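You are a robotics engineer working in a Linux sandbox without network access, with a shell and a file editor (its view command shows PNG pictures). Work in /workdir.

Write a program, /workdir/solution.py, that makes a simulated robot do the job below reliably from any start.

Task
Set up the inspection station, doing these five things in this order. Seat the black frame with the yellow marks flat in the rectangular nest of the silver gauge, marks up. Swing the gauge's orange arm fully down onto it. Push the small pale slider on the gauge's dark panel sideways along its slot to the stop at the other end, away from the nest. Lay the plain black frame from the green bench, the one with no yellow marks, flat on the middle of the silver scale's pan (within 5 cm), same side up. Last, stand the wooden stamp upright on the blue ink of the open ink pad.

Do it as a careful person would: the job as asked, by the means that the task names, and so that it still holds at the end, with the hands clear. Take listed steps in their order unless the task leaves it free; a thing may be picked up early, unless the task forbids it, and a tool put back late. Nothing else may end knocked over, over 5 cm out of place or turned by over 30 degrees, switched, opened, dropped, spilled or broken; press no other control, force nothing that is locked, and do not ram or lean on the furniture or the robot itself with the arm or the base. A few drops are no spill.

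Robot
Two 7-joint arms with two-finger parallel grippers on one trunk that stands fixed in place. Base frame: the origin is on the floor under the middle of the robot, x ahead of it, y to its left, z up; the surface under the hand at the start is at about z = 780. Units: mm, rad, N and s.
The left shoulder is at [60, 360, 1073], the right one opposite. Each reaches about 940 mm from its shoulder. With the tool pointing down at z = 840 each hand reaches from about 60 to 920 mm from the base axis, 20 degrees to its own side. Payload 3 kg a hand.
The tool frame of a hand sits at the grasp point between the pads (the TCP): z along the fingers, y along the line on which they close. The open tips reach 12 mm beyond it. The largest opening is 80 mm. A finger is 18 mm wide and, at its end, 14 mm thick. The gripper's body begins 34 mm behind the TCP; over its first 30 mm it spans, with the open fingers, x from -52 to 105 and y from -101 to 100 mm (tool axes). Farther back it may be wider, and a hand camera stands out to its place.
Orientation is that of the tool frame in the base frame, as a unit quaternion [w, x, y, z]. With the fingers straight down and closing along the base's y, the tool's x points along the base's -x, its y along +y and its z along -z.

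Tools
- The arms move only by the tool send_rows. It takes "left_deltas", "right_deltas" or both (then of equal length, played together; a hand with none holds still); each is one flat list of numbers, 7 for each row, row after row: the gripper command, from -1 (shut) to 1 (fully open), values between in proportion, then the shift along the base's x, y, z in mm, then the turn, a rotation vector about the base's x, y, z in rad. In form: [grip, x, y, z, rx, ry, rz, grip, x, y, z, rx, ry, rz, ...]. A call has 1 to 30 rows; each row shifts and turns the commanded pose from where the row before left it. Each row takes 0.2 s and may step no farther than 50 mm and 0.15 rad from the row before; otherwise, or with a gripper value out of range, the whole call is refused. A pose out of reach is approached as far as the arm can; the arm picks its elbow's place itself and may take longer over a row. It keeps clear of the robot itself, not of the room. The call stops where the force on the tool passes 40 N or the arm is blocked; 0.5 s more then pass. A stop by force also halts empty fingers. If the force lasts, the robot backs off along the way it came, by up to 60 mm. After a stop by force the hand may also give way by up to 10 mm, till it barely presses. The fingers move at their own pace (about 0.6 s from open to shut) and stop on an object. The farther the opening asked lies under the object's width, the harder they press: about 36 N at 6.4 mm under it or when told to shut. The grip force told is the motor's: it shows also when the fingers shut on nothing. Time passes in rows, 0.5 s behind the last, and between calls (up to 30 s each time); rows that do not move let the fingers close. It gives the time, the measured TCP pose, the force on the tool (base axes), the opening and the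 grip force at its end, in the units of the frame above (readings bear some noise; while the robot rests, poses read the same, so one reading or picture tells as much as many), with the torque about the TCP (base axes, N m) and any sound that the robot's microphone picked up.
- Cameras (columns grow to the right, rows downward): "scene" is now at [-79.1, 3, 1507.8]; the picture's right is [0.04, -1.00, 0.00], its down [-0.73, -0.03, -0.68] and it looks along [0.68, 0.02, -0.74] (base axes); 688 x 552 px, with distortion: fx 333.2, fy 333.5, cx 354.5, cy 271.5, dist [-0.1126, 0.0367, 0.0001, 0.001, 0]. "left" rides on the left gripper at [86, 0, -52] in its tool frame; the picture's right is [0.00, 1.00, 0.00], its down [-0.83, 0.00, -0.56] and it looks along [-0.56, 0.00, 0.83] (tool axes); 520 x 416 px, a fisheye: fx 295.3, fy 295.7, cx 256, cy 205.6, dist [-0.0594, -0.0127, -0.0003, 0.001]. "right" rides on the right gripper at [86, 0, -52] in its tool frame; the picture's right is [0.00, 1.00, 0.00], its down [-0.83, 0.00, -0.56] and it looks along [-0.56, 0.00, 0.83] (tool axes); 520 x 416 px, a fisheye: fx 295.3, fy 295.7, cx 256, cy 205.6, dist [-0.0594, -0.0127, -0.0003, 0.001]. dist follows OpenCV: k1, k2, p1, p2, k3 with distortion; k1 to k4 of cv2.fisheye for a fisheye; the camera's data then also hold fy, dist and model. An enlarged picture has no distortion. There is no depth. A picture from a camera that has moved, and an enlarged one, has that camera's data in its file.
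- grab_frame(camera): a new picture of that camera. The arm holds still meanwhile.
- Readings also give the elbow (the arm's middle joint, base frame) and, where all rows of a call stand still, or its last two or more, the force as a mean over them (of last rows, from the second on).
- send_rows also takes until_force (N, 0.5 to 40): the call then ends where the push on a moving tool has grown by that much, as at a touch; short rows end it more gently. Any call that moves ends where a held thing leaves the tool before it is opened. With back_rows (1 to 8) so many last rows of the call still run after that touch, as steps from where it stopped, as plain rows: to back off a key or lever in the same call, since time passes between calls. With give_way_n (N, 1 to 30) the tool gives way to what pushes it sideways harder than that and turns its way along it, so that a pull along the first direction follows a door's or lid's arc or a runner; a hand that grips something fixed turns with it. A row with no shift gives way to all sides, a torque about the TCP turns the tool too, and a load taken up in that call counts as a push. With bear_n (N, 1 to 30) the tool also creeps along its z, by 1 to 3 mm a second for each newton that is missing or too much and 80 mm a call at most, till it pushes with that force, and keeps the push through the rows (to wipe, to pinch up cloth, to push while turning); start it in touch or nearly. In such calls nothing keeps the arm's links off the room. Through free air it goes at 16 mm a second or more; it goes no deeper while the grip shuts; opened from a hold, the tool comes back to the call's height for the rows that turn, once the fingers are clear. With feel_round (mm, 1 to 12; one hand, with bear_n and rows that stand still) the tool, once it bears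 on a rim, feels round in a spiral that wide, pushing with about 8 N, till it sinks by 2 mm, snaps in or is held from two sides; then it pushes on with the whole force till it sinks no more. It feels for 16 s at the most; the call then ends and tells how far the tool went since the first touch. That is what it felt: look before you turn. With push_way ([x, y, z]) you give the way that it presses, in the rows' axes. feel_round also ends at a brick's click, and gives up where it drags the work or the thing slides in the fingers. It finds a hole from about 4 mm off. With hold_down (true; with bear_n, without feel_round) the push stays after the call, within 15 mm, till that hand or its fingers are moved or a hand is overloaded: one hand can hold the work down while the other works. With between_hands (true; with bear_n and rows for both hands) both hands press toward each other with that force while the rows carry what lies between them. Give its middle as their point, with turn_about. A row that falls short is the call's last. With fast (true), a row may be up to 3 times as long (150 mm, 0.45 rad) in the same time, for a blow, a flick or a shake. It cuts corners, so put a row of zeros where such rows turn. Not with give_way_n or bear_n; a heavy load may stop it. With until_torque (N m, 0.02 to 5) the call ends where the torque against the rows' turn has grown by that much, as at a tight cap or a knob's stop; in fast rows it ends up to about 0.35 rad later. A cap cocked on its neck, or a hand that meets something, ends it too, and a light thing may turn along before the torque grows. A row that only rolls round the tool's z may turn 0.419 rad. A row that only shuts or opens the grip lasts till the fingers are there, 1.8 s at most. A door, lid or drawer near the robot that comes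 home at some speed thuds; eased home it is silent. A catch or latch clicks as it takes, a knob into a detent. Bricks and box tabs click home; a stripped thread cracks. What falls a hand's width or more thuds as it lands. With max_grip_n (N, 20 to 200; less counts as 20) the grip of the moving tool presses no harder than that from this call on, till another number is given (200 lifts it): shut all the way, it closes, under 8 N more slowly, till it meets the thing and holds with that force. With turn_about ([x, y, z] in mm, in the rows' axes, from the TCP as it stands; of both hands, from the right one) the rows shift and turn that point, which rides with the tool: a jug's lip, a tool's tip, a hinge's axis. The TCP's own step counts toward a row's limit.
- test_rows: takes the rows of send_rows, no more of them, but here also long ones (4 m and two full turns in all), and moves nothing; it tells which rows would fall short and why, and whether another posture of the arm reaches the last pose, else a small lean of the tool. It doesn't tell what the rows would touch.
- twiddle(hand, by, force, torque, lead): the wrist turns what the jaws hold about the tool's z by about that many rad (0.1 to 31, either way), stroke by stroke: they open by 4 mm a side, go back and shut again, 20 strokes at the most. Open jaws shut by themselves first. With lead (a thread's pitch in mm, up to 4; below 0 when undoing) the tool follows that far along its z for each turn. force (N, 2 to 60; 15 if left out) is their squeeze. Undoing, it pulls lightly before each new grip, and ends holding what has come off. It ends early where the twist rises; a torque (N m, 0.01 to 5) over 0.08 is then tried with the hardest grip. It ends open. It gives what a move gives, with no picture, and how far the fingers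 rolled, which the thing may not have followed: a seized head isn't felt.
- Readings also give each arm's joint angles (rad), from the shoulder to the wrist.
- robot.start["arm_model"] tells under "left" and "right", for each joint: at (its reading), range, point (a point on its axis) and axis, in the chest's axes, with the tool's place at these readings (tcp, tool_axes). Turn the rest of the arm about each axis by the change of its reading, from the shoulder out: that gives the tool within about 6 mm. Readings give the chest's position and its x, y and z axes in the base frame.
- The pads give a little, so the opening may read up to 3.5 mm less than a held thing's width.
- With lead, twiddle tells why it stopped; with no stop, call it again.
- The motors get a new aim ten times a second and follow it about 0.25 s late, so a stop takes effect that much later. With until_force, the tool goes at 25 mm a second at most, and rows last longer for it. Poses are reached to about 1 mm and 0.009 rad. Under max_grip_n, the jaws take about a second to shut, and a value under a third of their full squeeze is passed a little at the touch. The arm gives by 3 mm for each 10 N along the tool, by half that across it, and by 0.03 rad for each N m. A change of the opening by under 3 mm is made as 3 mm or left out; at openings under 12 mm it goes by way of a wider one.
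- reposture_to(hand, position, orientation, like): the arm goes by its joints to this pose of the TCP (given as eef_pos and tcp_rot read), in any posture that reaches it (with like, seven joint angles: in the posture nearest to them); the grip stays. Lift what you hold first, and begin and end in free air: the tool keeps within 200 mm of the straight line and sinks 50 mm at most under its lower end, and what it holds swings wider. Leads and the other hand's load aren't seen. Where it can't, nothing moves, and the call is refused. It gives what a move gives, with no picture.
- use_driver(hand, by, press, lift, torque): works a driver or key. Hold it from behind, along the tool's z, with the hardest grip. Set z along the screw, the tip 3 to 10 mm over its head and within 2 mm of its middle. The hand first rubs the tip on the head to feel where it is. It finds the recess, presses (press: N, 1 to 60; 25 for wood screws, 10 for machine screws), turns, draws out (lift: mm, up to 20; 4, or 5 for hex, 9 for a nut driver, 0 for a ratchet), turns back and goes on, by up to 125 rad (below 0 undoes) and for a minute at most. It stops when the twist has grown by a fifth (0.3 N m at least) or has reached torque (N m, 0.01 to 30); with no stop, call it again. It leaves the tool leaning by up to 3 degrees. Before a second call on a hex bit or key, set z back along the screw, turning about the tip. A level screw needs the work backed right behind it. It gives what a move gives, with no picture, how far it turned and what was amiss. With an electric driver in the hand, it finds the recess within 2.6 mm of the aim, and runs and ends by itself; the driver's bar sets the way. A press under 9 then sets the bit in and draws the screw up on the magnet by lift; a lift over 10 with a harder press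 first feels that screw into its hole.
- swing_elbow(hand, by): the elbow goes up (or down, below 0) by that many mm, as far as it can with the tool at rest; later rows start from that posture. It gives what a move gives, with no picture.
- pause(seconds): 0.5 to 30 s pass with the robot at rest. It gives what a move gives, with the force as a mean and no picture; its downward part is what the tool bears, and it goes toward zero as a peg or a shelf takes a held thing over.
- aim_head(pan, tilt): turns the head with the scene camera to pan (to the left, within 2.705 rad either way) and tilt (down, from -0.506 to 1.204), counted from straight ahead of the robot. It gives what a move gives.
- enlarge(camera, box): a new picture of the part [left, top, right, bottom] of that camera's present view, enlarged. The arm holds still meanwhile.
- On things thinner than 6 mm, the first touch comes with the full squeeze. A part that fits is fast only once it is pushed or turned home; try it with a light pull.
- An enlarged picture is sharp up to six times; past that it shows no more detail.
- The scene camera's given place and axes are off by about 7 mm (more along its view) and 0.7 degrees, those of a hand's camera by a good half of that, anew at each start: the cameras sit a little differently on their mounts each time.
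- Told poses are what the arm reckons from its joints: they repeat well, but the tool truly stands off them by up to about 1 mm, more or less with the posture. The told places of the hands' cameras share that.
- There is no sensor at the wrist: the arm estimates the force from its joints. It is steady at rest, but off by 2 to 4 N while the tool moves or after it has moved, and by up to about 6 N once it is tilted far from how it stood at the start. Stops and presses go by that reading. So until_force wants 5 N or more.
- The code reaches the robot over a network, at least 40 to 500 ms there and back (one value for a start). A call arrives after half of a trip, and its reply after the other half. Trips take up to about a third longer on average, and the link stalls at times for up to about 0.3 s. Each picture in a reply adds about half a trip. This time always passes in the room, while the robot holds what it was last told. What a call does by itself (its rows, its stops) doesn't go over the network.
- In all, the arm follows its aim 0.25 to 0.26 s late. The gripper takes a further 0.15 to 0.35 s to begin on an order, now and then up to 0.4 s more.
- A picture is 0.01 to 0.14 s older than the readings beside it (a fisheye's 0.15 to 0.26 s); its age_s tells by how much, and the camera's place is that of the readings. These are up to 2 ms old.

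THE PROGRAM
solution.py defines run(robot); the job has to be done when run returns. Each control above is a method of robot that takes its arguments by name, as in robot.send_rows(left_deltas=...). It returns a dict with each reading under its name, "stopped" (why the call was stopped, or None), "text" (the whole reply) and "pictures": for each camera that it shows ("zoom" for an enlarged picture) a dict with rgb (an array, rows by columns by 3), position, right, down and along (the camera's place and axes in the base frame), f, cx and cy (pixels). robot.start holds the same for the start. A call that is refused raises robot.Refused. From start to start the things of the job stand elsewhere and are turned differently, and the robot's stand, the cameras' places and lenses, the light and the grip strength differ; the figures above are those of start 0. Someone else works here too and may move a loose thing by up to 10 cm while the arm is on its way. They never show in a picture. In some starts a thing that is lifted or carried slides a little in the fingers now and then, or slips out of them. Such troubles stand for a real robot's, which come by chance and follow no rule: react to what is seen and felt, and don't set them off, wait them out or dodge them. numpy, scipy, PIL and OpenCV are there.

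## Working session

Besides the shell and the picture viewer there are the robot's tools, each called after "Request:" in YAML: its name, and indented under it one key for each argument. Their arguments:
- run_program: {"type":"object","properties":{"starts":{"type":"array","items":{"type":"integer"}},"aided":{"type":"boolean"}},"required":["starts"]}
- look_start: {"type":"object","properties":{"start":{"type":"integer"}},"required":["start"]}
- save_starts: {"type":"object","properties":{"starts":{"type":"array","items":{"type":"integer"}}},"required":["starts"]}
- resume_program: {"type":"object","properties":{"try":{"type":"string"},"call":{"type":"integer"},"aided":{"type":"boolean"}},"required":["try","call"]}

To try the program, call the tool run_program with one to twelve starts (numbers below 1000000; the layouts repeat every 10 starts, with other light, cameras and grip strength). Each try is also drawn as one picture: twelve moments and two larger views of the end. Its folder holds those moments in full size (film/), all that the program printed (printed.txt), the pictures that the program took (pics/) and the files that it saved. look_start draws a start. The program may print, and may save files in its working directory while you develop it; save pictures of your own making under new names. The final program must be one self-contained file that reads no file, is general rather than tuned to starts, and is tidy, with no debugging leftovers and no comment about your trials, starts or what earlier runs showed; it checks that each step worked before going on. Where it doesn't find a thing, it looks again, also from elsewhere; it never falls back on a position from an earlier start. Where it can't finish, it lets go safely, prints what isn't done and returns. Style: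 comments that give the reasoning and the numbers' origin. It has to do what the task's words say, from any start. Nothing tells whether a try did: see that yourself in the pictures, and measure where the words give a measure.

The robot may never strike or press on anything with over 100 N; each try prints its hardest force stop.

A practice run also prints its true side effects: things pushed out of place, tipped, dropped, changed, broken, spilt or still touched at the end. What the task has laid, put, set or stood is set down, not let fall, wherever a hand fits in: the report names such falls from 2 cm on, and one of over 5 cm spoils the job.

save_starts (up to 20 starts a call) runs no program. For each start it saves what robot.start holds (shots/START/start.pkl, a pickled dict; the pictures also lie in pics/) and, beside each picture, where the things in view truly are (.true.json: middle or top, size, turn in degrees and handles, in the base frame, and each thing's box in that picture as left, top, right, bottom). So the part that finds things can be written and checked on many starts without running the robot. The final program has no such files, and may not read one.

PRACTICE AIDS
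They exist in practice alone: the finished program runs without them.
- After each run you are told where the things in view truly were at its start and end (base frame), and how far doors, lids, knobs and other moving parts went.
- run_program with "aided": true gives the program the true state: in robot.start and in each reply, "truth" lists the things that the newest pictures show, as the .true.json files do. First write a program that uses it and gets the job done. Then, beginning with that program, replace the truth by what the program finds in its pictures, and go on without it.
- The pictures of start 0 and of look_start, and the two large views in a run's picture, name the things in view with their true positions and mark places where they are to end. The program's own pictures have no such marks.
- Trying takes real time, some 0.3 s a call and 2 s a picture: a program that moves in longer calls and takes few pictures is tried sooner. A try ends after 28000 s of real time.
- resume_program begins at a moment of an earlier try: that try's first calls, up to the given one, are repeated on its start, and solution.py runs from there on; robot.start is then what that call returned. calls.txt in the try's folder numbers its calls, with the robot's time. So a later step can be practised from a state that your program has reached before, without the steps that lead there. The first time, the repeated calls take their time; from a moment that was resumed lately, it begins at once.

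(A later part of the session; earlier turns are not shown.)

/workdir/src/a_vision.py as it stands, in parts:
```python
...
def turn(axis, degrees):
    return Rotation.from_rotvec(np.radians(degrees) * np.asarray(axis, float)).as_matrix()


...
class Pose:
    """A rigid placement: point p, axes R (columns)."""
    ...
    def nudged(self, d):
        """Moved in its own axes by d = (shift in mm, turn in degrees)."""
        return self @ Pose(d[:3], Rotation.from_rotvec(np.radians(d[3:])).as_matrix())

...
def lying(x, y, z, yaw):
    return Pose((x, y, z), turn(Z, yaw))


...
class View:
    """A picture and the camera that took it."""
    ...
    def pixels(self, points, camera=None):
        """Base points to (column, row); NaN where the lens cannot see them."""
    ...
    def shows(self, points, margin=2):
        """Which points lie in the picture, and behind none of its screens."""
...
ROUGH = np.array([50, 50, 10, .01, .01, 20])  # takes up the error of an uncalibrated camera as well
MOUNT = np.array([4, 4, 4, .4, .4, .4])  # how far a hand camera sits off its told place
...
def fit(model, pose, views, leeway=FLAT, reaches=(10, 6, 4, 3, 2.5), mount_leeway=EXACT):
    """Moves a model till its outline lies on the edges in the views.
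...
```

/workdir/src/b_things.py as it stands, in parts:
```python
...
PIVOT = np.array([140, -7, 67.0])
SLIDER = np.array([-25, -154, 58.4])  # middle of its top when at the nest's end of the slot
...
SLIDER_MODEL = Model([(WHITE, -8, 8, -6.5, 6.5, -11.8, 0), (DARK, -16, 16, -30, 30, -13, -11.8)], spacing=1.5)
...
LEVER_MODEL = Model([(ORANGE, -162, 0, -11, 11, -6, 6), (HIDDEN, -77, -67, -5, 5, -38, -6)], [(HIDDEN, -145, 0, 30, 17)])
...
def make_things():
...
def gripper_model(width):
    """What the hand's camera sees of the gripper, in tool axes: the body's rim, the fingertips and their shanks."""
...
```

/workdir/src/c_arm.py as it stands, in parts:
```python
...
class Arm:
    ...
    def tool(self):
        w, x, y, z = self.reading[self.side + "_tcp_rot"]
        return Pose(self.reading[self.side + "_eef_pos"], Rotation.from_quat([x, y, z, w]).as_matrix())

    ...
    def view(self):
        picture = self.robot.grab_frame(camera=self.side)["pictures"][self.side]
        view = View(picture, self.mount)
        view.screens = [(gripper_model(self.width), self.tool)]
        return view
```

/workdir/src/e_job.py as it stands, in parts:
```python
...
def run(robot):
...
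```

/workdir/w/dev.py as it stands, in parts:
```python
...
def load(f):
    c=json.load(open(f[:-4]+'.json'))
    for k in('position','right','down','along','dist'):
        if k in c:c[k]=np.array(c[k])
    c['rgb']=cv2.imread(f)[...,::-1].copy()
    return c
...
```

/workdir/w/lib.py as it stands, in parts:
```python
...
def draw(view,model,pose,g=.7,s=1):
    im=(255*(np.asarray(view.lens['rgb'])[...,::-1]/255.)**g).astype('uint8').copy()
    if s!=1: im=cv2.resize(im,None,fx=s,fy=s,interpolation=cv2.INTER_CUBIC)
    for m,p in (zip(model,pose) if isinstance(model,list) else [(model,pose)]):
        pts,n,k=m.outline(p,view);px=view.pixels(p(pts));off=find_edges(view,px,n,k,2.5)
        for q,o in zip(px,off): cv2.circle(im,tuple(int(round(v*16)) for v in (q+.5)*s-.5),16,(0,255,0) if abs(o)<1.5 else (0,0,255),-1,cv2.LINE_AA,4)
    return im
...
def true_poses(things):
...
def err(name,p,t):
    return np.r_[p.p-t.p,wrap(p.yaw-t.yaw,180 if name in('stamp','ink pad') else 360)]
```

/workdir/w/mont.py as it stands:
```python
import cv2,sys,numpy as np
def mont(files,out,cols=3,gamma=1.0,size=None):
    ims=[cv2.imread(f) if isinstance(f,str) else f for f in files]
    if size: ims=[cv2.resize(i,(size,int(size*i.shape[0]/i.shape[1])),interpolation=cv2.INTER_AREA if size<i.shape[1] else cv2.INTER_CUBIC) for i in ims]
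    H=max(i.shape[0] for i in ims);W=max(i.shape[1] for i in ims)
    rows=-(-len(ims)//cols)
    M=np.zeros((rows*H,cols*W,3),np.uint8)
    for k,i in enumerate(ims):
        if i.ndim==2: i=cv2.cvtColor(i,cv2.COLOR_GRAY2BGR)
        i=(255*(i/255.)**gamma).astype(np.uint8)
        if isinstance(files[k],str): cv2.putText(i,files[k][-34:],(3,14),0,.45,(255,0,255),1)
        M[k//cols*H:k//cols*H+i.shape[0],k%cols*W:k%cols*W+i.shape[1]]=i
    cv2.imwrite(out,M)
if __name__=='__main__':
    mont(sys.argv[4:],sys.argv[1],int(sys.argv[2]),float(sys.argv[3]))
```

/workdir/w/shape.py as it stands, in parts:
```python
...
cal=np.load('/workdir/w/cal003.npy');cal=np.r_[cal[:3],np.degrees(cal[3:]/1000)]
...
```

```bash
cd /workdir; cat $(ls -d runs/*|tail -1)/log.txt | cut -c1-230
```

```text
[17s #8] survey gaugeERR(2.3 5.5 18.1 0.0 0.0) scaleERR(9.3 2.2 9.9 -0.4 0.0) marked frameERR(9.5 5.3 8.2 -0.3 0.0) plain frameERR(6.4 3.3 4.7 0.3 0.0) stampERR(10.1 5.6 0.7 -2.4 0.0) ink padERR(5.1 8.4 -0.1 0.3 0.0)
[39s #15] calib left (0.3 0.3 0.3 0.3 -0.3 -0.2) ERR(-0.0 -0.8 0.0 0.3 0.0)
[46s #17]   measure gauge 0.93 (785.2 91.2 780.0 0.3 0.0) ERR(0.2 -0.8 0.0 0.3 0.0)
[46s #17]   measure gauge 0.93 (785.2 91.2 780.0 0.3 0.0) ERR(0.2 -0.8 0.0 0.3 0.0)
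[51s #19]   measure marked frame 0.86 (564.3 70.0 780.0 162.2 0.0) ERR(-0.7 0.0 0.0 0.2 0.0)
[51s #19]   measure marked frame 0.86 (564.3 70.0 780.0 162.3 0.0) ERR(-0.7 0.0 0.0 0.3 0.0)
[51s #20] plan marked frame 6 left (7.0 -73.8 29.0) from (563.9 -22.7 809.0 -175.1 -0.0 0.0) to (707.7 -23.0 821.0 -66.7 -0.0 0.0)
[64s #23]   measure marked frame 0.89 (564.5 70.5 780.0 162.2 0.0) ERR(-0.5 0.5 0.0 0.2 0.0)
[69s #25]   rows left {'until_force': 8} None [580.4, 142.6, 809.3] F [-1.4, -0.2, 1.1] w 23.8 {}
[70s #26]   rows left {'max_grip_n': 200} None [580.3, 142.7, 809.4] F [-1.6, -0.2, 0.9] w 2.5 {}
[70s #26] pick -> None
[72s #28]   inhand 0.95 0.90 d (-0.2 -0.6 -0.8 0.3 0.3) at (564.0 70.6 804.3 162.3 0.2) ERR(-0.0 0.7 -0.7 0.3 0.2) w 2.5
[72s #28]   carry z 870
[83s #31]   inhand 0.88 0.88 d (-0.5 -0.9 0.4 0.3 1.1) at (785.9 90.9 840.9 -90.1 1.3) ERR(-0.8 -0.4 0.9 -0.1 0.3) w 2.5
[83s #31]   measure gauge 1.00 (784.6 94.5 780.0 0.1 0.0) ERR(-0.4 2.5 0.0 0.1 0.0)
[86s #33]   inhand 0.87 0.86 d (-0.2 -0.6 -0.6 0.3 0.2) at (785.3 95.0 813.6 -89.5 1.4) ERR(-0.9 -0.6 -0.4 0.5 0.4) w 2.5
[90s #35]   rows left {'until_force': 8} stopped in row 5 (left hand): the force on the tool changed by as much as was asked; the commanded pose now lies on the row's line, as far along as the tool got [711.6, 87.5, 821.3] F [0.3,
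[90s #36]   inhand 0.89 0.84 d (-0.1 -0.1 -1.0 0.3 0.2) at (785.3 94.0 791.4 -90.1 0.2) ERR(-0.8 -0.9 -0.6 -0.1 0.2) w 2.5
[95s #38] put -> None
[102s #41]   measure gauge 0.91 (784.6 91.6 780.0 0.3 0.0) ERR(-0.4 -0.4 0.0 0.3 0.0)
[102s #41]   measure gauge 0.91 (784.6 91.6 780.0 0.3 0.0) ERR(-0.4 -0.4 0.0 0.3 0.0)
[106s #43]   measure marked frame 0.84 (784.2 94.1 792.0 -89.6 0.0) ERR(-1.8 -0.9 0.0 0.4 0.0)
[106s #43]   measure marked frame 0.85 (784.2 94.1 792.0 -89.6 0.0) ERR(-1.8 -0.9 0.0 0.4 0.0)
[106s #43] flat True (788.3 93.7 788.0 -90.2 0.7)
[113s #45]   measure gauge 0.92 (785.8 90.9 780.0 0.3 0.0) ERR(0.8 -1.1 0.0 0.3 0.0)
[113s #45]   measure gauge 0.92 (785.8 90.9 780.0 0.3 0.0) ERR(0.8 -1.1 0.0 0.3 0.0)
[113s #45] lever 84.6 (85.0, '')
[126s #47]   rows left {'until_force': 8} None [909.9, 84.1, 1007.0] F [-1.2, -1.1, 1.1] w 44.5 {}
[129s #48]   rows left {'max_grip_n': 20} None [909.9, 85.1, 1007.0] F [-1.4, 1.6, 1.9] w 21.8 {}
[141s #51]   rows left {'until_force': 10} None [770.2, 84.9, 852.0] F [5.2, 6.2, 8.4] w 22.1 {}
[147s #53] lower_lever -> False
[153s #56]   measure gauge 0.93 (785.5 91.1 780.0 0.4 0.0) ERR(0.5 -0.9 0.0 0.4 0.0)
[153s #56]   measure gauge 0.93 (785.5 91.1 780.0 0.4 0.0) ERR(0.5 -0.9 0.0 0.4 0.0)
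[153s #56] lever 2.7 (-0.2, '')
[153s #56] lower_lever -> True
[181s #64] calib right (2.1 0.3 7.6 -0.1 0.3 0.0) ERR(-0.4 -0.1 0.0 0.1 0.0)
[189s #66]   measure gauge 0.89 (784.1 91.2 780.0 0.2 0.0) ERR(-0.9 -0.8 0.0 0.2 0.0)
[189s #66]   measure gauge 0.89 (784.1 91.2 780.0 0.2 0.0) ERR(-0.9 -0.8 0.0 0.2 0.0)
[189s #66] slider -3.3 (0.0, '')
[201s #69]   rows right {'until_force': 8} None [759.3, -37.0, 845.7] F [-0.9, -0.1, 0.8] w 0.0 {}
[204s #70]   rows right {'until_force': 32} None [759.3, -64.2, 845.7] F [3.0, 11.3, -3.7] w 0.0 {'heard': 'click'}
[206s #71] push_slider -> False
[214s #74]   measure gauge 0.95 (784.3 91.6 780.0 0.2 0.0) ERR(-0.7 -0.4 0.0 0.2 0.0)
[214s #74]   measure gauge 0.96 (784.3 91.6 780.0 0.2 0.0) ERR(-0.7 -0.4 0.0 0.2 0.0)
[214s #74] slider 16.9 (18.0, '')
[214s #74] push_slider -> True
[219s #76]   measure scale 0.84 (820.5 -269.2 780.0 -0.1 0.0) ERR(0.5 0.8 0.0 -0.1 0.0)
[219s #76]   measure scale 0.84 (820.5 -269.2 780.0 -0.1 0.0) ERR(0.5 0.8 0.0 -0.1 0.0)
[224s #78]   measure plain frame 0.95 (332.6 -228.8 775.6 -38.6 0.2) ERR(-0.5 0.1 -4.4 0.4 0.2)
[224s #78]   measure plain frame 0.95 (332.6 -228.8 775.4 -38.6 0.2) ERR(-0.5 0.2 -4.6 0.4 0.2)
[224s #79] plan plain frame 29 right (55.0 -73.8 31.0) from (272.5 8.3 806.5 -46.8 -19.9 0.1) to (705.6 2.9 829.0 -93.0 -20.0 0.0)
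[234s #82]   measure plain frame 0.73 (333.0 -228.2 780.0 -38.4 0.0) ERR(0.0 0.8 0.0 0.6 0.0)
[239s #84]   rows right {'until_force': 8} None [329.9, -320.7, 810.8] F [-2.6, -0.5, 0.3] w 24.1 {}
[241s #85]   rows right {'max_grip_n': 200} None [329.9, -320.8, 810.9] F [-2.5, -0.6, 0.1] w 2.5 {}
[241s #85] pick -> None
[243s #87]   inhand 0.86 0.81 d (0.8 0.9 -1.1 0.2 0.8) at (333.6 -228.6 803.3 -38.3 0.6) ERR(1.4 0.3 -0.7 -0.3 0.6) w 2.5
[243s #87]   carry z 873
[252s #90]   inhand 0.87 0.87 d (-2.3 0.0 1.6 0.2 1.3) at (837.2 -264.8 842.7 -89.6 1.9) ERR(0.8 2.3 1.7 0.4 0.9) w 2.5
[252s #90]   measure scale 0.91 (821.5 -269.8 780.0 -0.2 0.0) ERR(1.5 0.2 0.0 -0.2 0.0)
[254s #92]   inhand 0.87 0.86 d (0.5 -0.1 1.8 0.2 1.2) at (840.3 -272.8 819.7 -90.4 0.2) ERR(0.4 0.2 1.7 0.6 -0.8) w 2.5
[258s #94]   rows right {'until_force': 8} stopped in row 4 (right hand): the force on the tool changed by as much as was asked; the commanded pose now lies on the row's line, as far along as the tool got [764.7, -323.7, 828.9] F 
[258s #95]   inhand 0.88 0.88 d (1.7 0.8 -1.6 0.2 0.6) at (840.6 -271.0 798.5 -90.4 2.0) ERR(1.0 -1.0 -1.5 0.6 1.0) w 2.5
[263s #97] put -> None
[271s #100]   measure scale 0.83 (820.7 -269.4 780.0 -0.1 0.0) ERR(0.7 0.6 0.0 -0.1 0.0)
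[271s #100]   measure scale 0.83 (820.7 -269.4 780.0 -0.1 0.0) ERR(0.7 0.6 0.0 -0.1 0.0)
[274s #102]   measure plain frame 0.93 (840.2 -269.0 795.4 -90.1 0.2) ERR(1.2 0.1 -2.6 -0.1 0.2)
[274s #102]   measure plain frame 0.92 (840.2 -269.0 795.4 -90.1 0.2) ERR(1.2 0.1 -2.6 -0.1 0.2)
[274s #102] flat True (840.6 -268.9 795.8 -90.1 0.1)
[281s #104]   measure ink pad 1.00 (253.1 65.2 780.0 7.4 0.0) ERR(0.1 0.2 0.0 0.4 0.0)
[281s #104]   measure ink pad 1.00 (253.1 65.2 780.0 7.4 0.0) ERR(0.1 0.2 0.0 0.4 0.0)
[284s #106]   measure stamp 1.00 (259.9 -40.1 780.0 94.0 0.0) ERR(-0.1 -0.1 0.0 0.0 0.0)
[284s #106]   measure stamp 1.00 (259.9 -40.2 780.0 94.0 0.0) ERR(-0.1 -0.2 0.0 -0.0 0.0)
[284s #107] plan stamp 4 right (0.0 0.0 60.0) from (377.2 58.0 840.0 36.0 -0.0 0.0) to (467.1 65.6 854.0 121.8 -0.0 0.0)
[291s #110]   measure stamp 0.98 (259.6 -38.9 779.9 94.0 1.7) ERR(-0.4 -0.1 -0.2 -0.0 1.7)
[296s #112]   rows right {'until_force': 8} None [258.6, -40.6, 840.4] F [-0.3, 0.3, 0.1] w 60.5 {}
[299s #113]   rows right {'max_grip_n': 200} None [258.7, -40.5, 840.4] F [0.0, 0.3, 0.3] w 30.0 {}
[299s #113] pick -> None
[301s #115]   inhand 0.89 0.89 d (0.2 -0.4 -1.5 0.2 1.6) at (259.2 -38.5 803.6 94.0 1.1) ERR(-0.5 1.1 -1.5 -0.0 0.1) w 30.0
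[301s #115]   carry z 899
[308s #117]   inhand 0.88 0.89 d (0.2 -0.6 -1.9 0.1 2.1) at (253.7 64.5 836.9 -172.7 0.9) ERR(-1.8 -0.2 -2.1 0.3 -0.1) w 30.0
[308s #117]   measure ink pad 0.81 (252.9 64.7 780.0 7.3 0.0) ERR(-0.1 -0.3 0.0 0.3 0.0)
[308s #117]   measure ink pad 0.81 (252.9 64.7 780.0 7.3 0.0) ERR(-0.1 -0.3 0.0 0.3 0.0)
[311s #119]   inhand 0.90 0.90 d (0.4 -0.4 -1.8 0.2 1.7) at (252.4 65.1 816.1 -172.7 0.5) ERR(-1.3 -1.0 -0.9 0.3 -0.5) w 30.0
[315s #121]   rows right {'until_force': 8} stopped in row 5 (right hand): the force on the tool changed by as much as was asked; the commanded pose now lies on the row's line, as far along as the tool got [254.9, 66.2, 854.0] F [
[315s #122]   inhand 0.89 0.89 d (0.8 0.0 -1.5 0.1 1.6) at (252.4 65.3 792.6 -172.8 0.2) ERR(-2.5 -0.7 -1.4 0.2 0.2) w 30.0
[320s #124] put -> None
[327s #127]   measure ink pad 0.95 (252.6 65.4 780.0 7.3 0.0) ERR(-0.4 0.4 0.0 0.3 0.0)
[327s #127]   measure ink pad 0.95 (252.6 65.4 780.0 7.4 0.0) ERR(-0.4 0.4 0.0 0.4 0.0)
[329s #129]   measure stamp 0.99 (254.5 66.8 794.0 -171.4 0.0) ERR(-0.5 0.8 0.0 1.6 0.0)
[329s #129]   measure stamp 0.99 (254.5 66.8 794.0 8.7 0.0) ERR(-0.5 0.8 0.0 1.7 0.0)
[335s #130] END real 395
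```

```bash
cd /workdir/w; cat >> lib.py <<'E'
HALF={'marked frame':18,'plain frame':18,'stamp':39}
class Shot:
    def __init__(s,run,n):
        d=glob.glob(f'/workdir/runs/*{run}')[0]
        s.lens,s.mount,p,R,s.width,poses,s.T,s.load,s.lever=pickle.load(open(f'{d}/v{n:03d}.pkl','rb'))
        s.tool=Pose(p,R);s.poses={k:v and Pose(*v) for k,v in poses.items()}
        s.view=View(s.lens,s.mount);s.view.screens=[(gripper_model(s.width),s.tool)]
    def true(s,n):
        t=s.T[n][0];return lying(t[0],t[1],t[2]-HALF.get(n,0),t[3])
TH={t.name:t for t in make_things()}
def crop(im,view,P,half,s,out=520):
    c=(view.pixels(np.array([P]))[0]+.5)*s-.5
    return cv2.resize(cv2.getRectSubPix(im,(int(2*half*s),)*2,tuple(map(float,c))),(out,out),interpolation=cv2.INTER_AREA)
def grid(ims,cols,f='a.png'):
    h=max(i.shape[0] for i in ims);w=max(i.shape[1] for i in ims)
    ims=[cv2.copyMakeBorder(i,0,h-i.shape[0],0,w-i.shape[1],cv2.BORDER_CONSTANT) for i in ims]
    ims+=[ims[0]*0]*(-len(ims)%cols)
    cv2.imwrite('/workdir/w/'+f,np.vstack([np.hstack(ims[i:i+cols]) for i in range(0,len(ims),cols)]))
E
cat > t3.py <<'E'
from lib import *
ims=[];R='007_start0'
s=Shot(R,31);v=s.view;fr=s.tool@Pose(*s.load[1:]);v.screens.append((TH['marked frame'].model,fr))
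ims.append(cv2.resize(draw(v,TH['gauge'].model,s.true('gauge'),s=2),(650,520),interpolation=cv2.INTER_AREA))
s=Shot(R,56);v=s.view;h=s.true('gauge')@Pose(PIVOT,turn(Y,0))
ims.append(crop(draw(v,LEVER_MODEL,h,s=4),v,h((-80,0,0)),90,4))
for n,t in((66,0),(74,18)):
    s=Shot(R,n);v=s.view;h=s.true('gauge')@Pose(SLIDER-t*Y)
    ims.append(crop(draw(v,[SLIDER_MODEL,TH['gauge'].model],[h,s.true('gauge')],s=4),v,h.p,80 if t else 40,4))
s=Shot(R,78);v=s.view;ims.append(crop(draw(v,TH['plain frame'].model,s.true('plain frame'),s=3,g=.5),v,s.true('plain frame').p,130,3))
s=Shot(R,82);v=s.view;ims.append(cv2.resize(draw(v,TH['plain frame'].model,s.true('plain frame'),s=2,g=.5),(650,520),interpolation=cv2.INTER_AREA))
grid(ims,3)
E
python3 t3.py
```

```text
Traceback (most recent call last):
  File "/workdir/w/t3.py", line 1, in <module>
    from lib import *
  File "/workdir/w/lib.py", line 3, in <module>
    for _f in sorted(glob.glob('/workdir/src/[a-y]_*.py')): exec(compile(open(_f).read(),_f,'exec'))
                                                            ~~~~^^^^^^^^^^^^^^^^^^^^^^^^^^^^^^^^^^^^
  File "/workdir/src/a_vision.py", line 1, in <module>
    X, Y, Z = np.eye(3)
              ^^
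NameError: name 'np' is not defined
```

View /workdir/w/a.png

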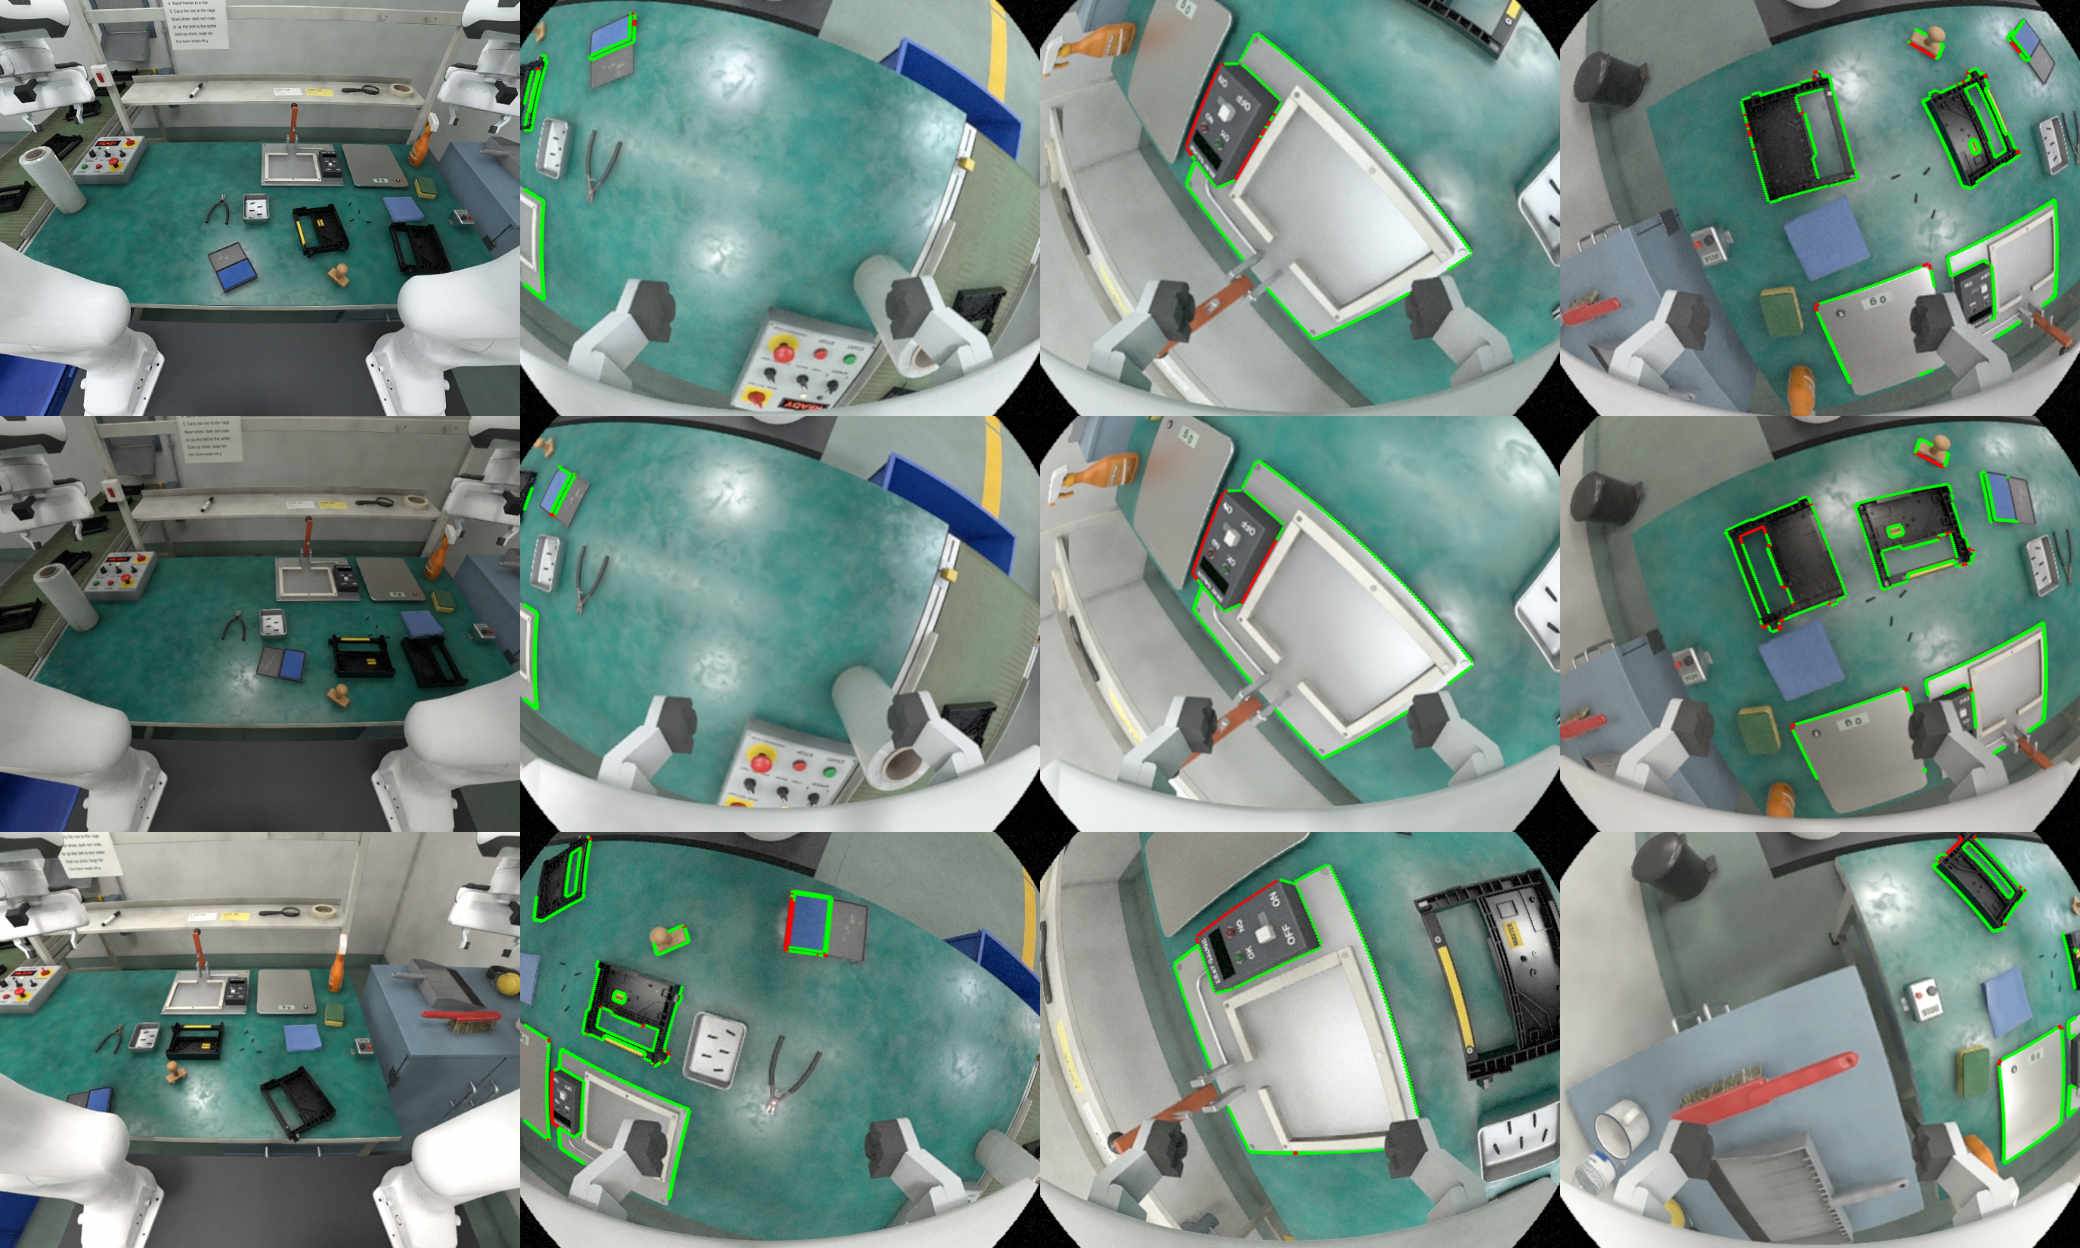

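```bash
cd /workdir/w; sed -i 's#src/\[a-y\]_#src/[0a-y]_#' lib.py; rm a.png; python3 t3.py
```

```text
(no output)
```

View /workdir/w/a.png

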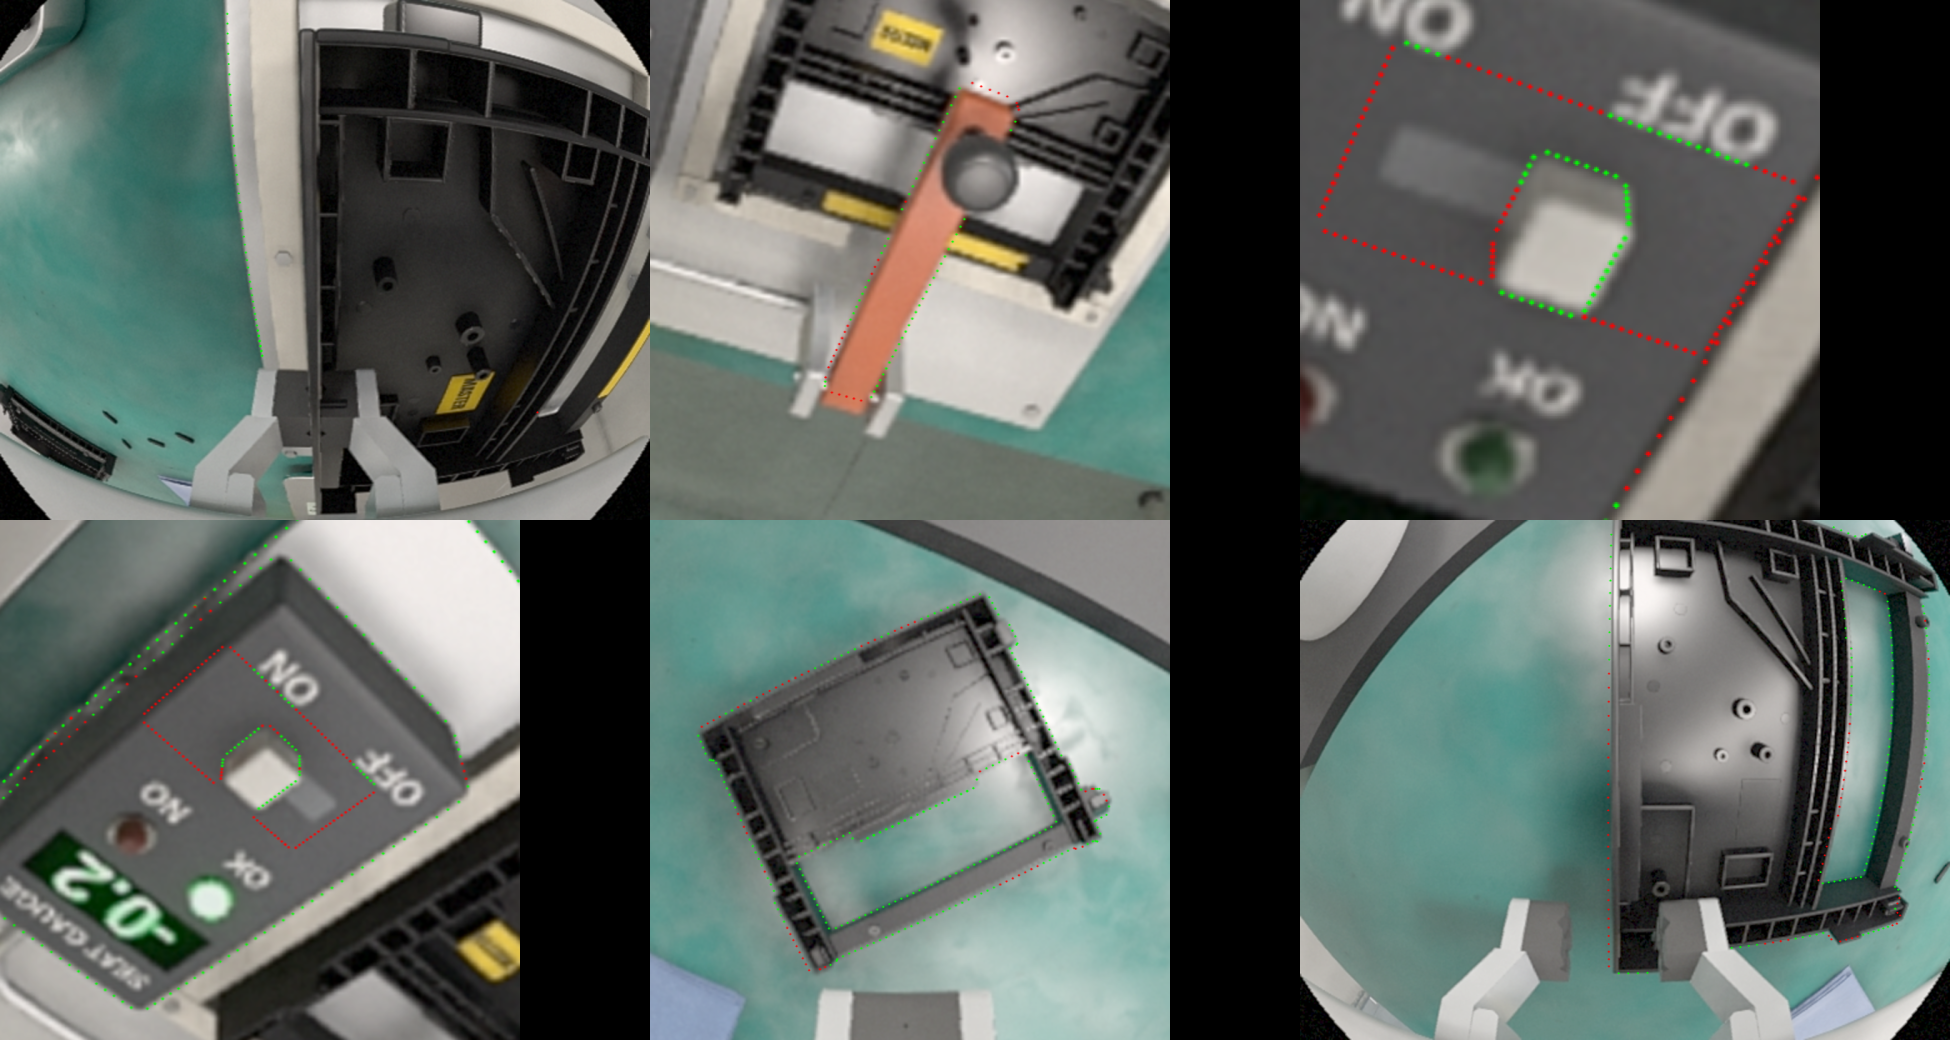

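```bash
cd /workdir/w; cat shape.py | head -60; cat > t4.py <<'E'
from lib import *
import lib
np.set_printoptions(suppress=True,precision=1,linewidth=200)
def sets():
    for run in('006_start3','006_start7','006_start8'):
        d=pickle.load(open(f'/workdir/runs/{run}/cal.pkl','rb'))
        i=run.split('start')[1];T=true_poses(json.load(open(f'/workdir/shots/{i}/pics/000_scene.true.json'))['things'])
        for side in('left','right'):
            vs=[]
            for l,p,R,w in [x[2:] for x in d['views'] if x[0]==side]+[d['rest_'+side]]:
                v=View(l);v.screens=[(gripper_model(w),Pose(p,R))];vs.append(v)
            yield run[-1]+side[0],T,vs
if __name__=='__main__':
  for g in(1,1.5,2.2):
    print('gamma',g)
    for name,T,vs in sets():
        for v in vs:v.rgb=cv2.GaussianBlur(255*(np.asarray(v.lens['rgb'],np.float32)/255)**g,(0,0),.7)
        pose,share,m=fit(TH['gauge'].model,T['gauge'],vs[:3],reaches=(16,10,6,4,3,2.5,2.5),mount_leeway=MOUNT)
        for v in vs:v.camera=v.told.nudged(m)
        o=[]
        for n in('marked frame','plain frame','scale','ink pad'):
            for v in vs:
                if v.shows(T[n](TH[n].model.points)).mean()>.9:
                    q,sh,_=fit(TH[n].model,T[n],[v],ROUGH);o.append(f'{n[:2]}{q.p[2]-780:+.1f}/{sh:.2f}')
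        print(name,err('gauge',pose,T['gauge']),round(share,2),m,*o)
E
python3 t4.py
```

```text
# fit model dimensions to calibrated views
from lib import *
from scipy.optimize import least_squares
def dims(make,par,pose,views,fixed=(),mount=False,rounds=(6,4,3,2.5,2.5)):
    names=[k for k in par if k not in fixed];par=dict(par);p0=dict(par);st=np.zeros(12)
    cams=[v.camera for v in views]
    for reach in rounds:
        m=make(par);M=[];now=pose.nudged(st[:6])
        # derivative of each edge point wrt. each dimension
        D=[]
        for k in names:
            q=dict(par);q[k]+=1e-4;m2=make(q)
            if len(m2.points)!=len(m.points): q[k]-=2e-4;m2=make(q);D.append(-(m2.points-m.points)/1e-4 if len(m2.points)==len(m.points) else 0*m.points)
            else: D.append((m2.points-m.points)/1e-4)
        D=np.array(D);idx={tuple(p):i for i,p in enumerate(m.points)}
        for v,c in zip(views,cams):
            v.camera=c.nudged(st[6:])
            pts,n,k=m.outline(now,v);px=v.pixels(now(pts));o=find_edges(v,px,n,k,reach);ok=np.isfinite(o)
            ii=np.array([idx[tuple(p)] for p in pts[ok]],int)
            M.append((v,c,pts[ok],D[:,ii],n[ok],px[ok]+o[ok,None]*n[ok]))
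        cur=np.array([par[k]-p0[k] for k in names]);sg=np.r_[[1e-3,1e-3,1e-3,1e-3,1e-3,1],MOUNT if mount else EXACT]
        sg[:2]=1
        def res(x):
            d=x[12:];P=pose.nudged(x[:6])
            r=[np.sum((v.pixels(P(pts+np.einsum('k,knc->nc',d,Dv)),c.nudged(x[6:12]))-t)*n,1) for v,c,pts,Dv,n,t in M]
            return np.nan_to_num(np.concatenate(r+[x[:12]/sg,(d+cur)/8]))
        s=least_squares(res,np.r_[st,np.zeros(len(names))],loss='soft_l1',f_scale=.4,max_nfev=8)
        st=s.x[:12]
        for k,d in zip(names,s.x[12:]): par[k]+=d
    print({k:round(float(v),1) for k,v in par.items()});print('state',st.round(2),'med',np.median(abs(s.fun)).round(2))
    return par,pose.nudged(st[:6])
cal=np.load('/workdir/w/cal003.npy');cal=np.r_[cal[:3],np.degrees(cal[3:]/1000)]
def V(n,c=cal): return View(load(f'/workdir/runs/003_start0/pics/{n:03d}_zoom.png'),c)
def frame(p):
    p=type('P',(),p);B=[(DARK,p.u0,p.u1,-p.v,-p.v+2.5,0,36),(DARK,p.i0,p.i1,-p.v,p.b0,0,p.fl),(DARK,p.i0,p.i1,p.b0,p.b1,0,p.bh),(DARK,p.e0,p.e1,p.b1,p.ev,p.eh-2,p.eh),(DARK,p.i0,p.i1,p.f0,p.f1,0,p.fh)]
    for a,b,c in((p.u0,p.i0,p.i0-2),(p.i1,p.u1,p.i1)):
        B+=[(DARK,a,b,-p.v,p.v,0,p.mh),(DARK,c,c+2,-p.v,p.v,0,p.ih),(DARK,a,b,-p.v,p.n0,p.mh,36),(DARK,a,b,p.n1,p.v,p.mh,p.th)]
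    B+=[(DARK,p.l0,p.u0,p.l1,p.l2,p.l3,p.l4),(DARK,p.k0,p.u0,p.k1,p.k2,p.k3,p.k4)]
    B+=[(YELLOW,p.y0,p.y1,p.y2,p.y3,p.fl,p.fl+.1),(YELLOW,p.s0,p.s1,p.s2,p.s3,p.fh,p.fh+.1)]
    return Model(B)
if __name__=='__main__':
    par=dict(u0=-81,u1=95,v=75,i0=-65,i1=79,b0=3,b1=14,fl=2.5,bh=28,e0=-32,e1=42,ev=20,eh=15,f0=59,f1=74,fh=22,mh=25,ih=33,n0=-56,n1=25,th=34,l0=-95,l1=50,l2=65,l3=5,l4=25,k0=-87,k1=-58,k2=-43,k3=15,k4=25,y0=27,y1=52,y2=-24,y3=-5,s0=-52,s1=46,s2=62,s3=71)
    vs=[V(n) for n in (6,8,10,13,16,18,20,23,26,28,31,33,36,38,41,43)]
    par,P=dims(frame,par,lying(565,70,780,162),vs,mount=True,fixed=('b0',))
    mont([draw(vs[i],frame(par),P,.55)[60:460,60:460] for i in (0,2,5,9,12,14)],'/workdir/w/a.png',3)
gamma 1
3l [ 0.4 -1.6  0.   0. ] 0.94 [-1.8  3.8  4.1 -0.6  0.3  0.2] in+0.5/0.97
3r [-0.4 -0.1  0.  -0.1] 0.93 [ 3.7 -0.6 -2.2  0.4 -0.  -0. ] ma-4.9/0.98 pl-5.8/0.98 sc-2.0/0.96 in+0.1/0.87
7l [-0.1 -0.3  0.   0.1] 0.93 [-7.2  1.8 -8.5 -0.1  0.1  0.2] ma-3.6/0.95 in-0.2/0.98
7r [-1.7 -1.4  0.   0.1] 0.93 [ 3.   1.  -7.1 -0.2 -0.2 -0. ] ma-4.7/0.99 pl-4.6/0.89 sc-2.2/0.95 in+0.3/0.99
8l [-0.8 -2.5  0.   0.2] 0.9 [ 3.6 -1.  -4.1  0.2  0.6  0.2] ma-4.6/0.97 sc-0.3/0.96 in+4.4/0.98
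8r [ 1.1 -0.3  0.  -0.2] 0.97 [ 1.8  0.  -2.4  0.1  0.2 -0.1] ma-2.9/0.96 ma-4.4/0.96 ma-3.1/0.95 pl-4.7/0.98 sc-2.6/0.96 sc-0.1/0.98
gamma 1.5
3l [ 0.3 -1.5  0.   0. ] 0.92 [-1.8  3.8  3.5 -0.6  0.3  0.2] in+0.9/0.92
3r [-0.4 -0.1  0.  -0.1] 0.93 [ 3.6 -0.7 -2.7  0.4 -0.  -0. ] ma-3.0/0.97 pl-3.3/0.89 sc-2.7/0.96 in+0.2/0.80
7l [-0.2 -0.1  0.   0.2] 0.92 [-7.2  1.8 -9.1 -0.1  0.1  0.2] ma-2.8/0.86 in-0.1/0.98
7r [-1.7 -1.5  0.   0.1] 0.92 [ 2.9  1.  -7.6 -0.2 -0.2 -0. ] ma-2.4/0.97 pl-2.5/0.55 sc-2.8/0.96 in+0.9/1.00
8l [-0.8 -2.5  0.   0.2] 0.89 [ 3.6 -1.  -4.6  0.2  0.6  0.2] ma-3.6/0.97 sc-1.1/0.97 in+0.4/0.92
8r [ 1.1 -0.3  0.  -0.2] 0.96 [ 1.8 -0.2 -2.9  0.1  0.2 -0.1] ma-2.1/0.94 ma-2.9/0.97 ma-2.2/0.94 pl-3.3/0.97 sc-3.0/0.96 sc-1.4/0.98
gamma 2.2
3l [ 0.3 -1.3  0.  -0. ] 0.91 [-1.8  3.7  2.8 -0.6  0.3  0.3] in+0.5/0.78
3r [-0.5 -0.2  0.  -0.1] 0.91 [ 3.6 -0.7 -3.2  0.4 -0.  -0. ] ma-0.7/0.75 pl-0.6/0.42 sc-3.2/0.95 in+0.4/0.75
7l [-0.2 -0.   0.   0.2] 0.91 [-7.2  1.8 -9.8 -0.1  0.1  0.2] ma-1.6/0.72 in-0.0/0.91
7r [-1.7 -1.4  0.   0.1] 0.9 [ 2.9  1.  -8.1 -0.2 -0.2 -0. ] ma+0.1/0.82 pl+0.2/0.19 sc-3.7/0.97 in+0.9/0.71
8l [-0.8 -2.4  0.   0.2] 0.87 [ 3.7 -1.  -5.1  0.2  0.6  0.2] ma-1.6/0.64 sc-1.8/0.96 in-3.9/0.60
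8r [ 1.  -0.4  0.  -0.2] 0.95 [ 1.9 -0.4 -3.5  0.   0.2 -0.1] ma-1.2/0.88 ma-1.5/0.90 ma-1.2/0.77 pl-1.6/0.62 sc-3.5/0.96 sc-2.9/0.98
```

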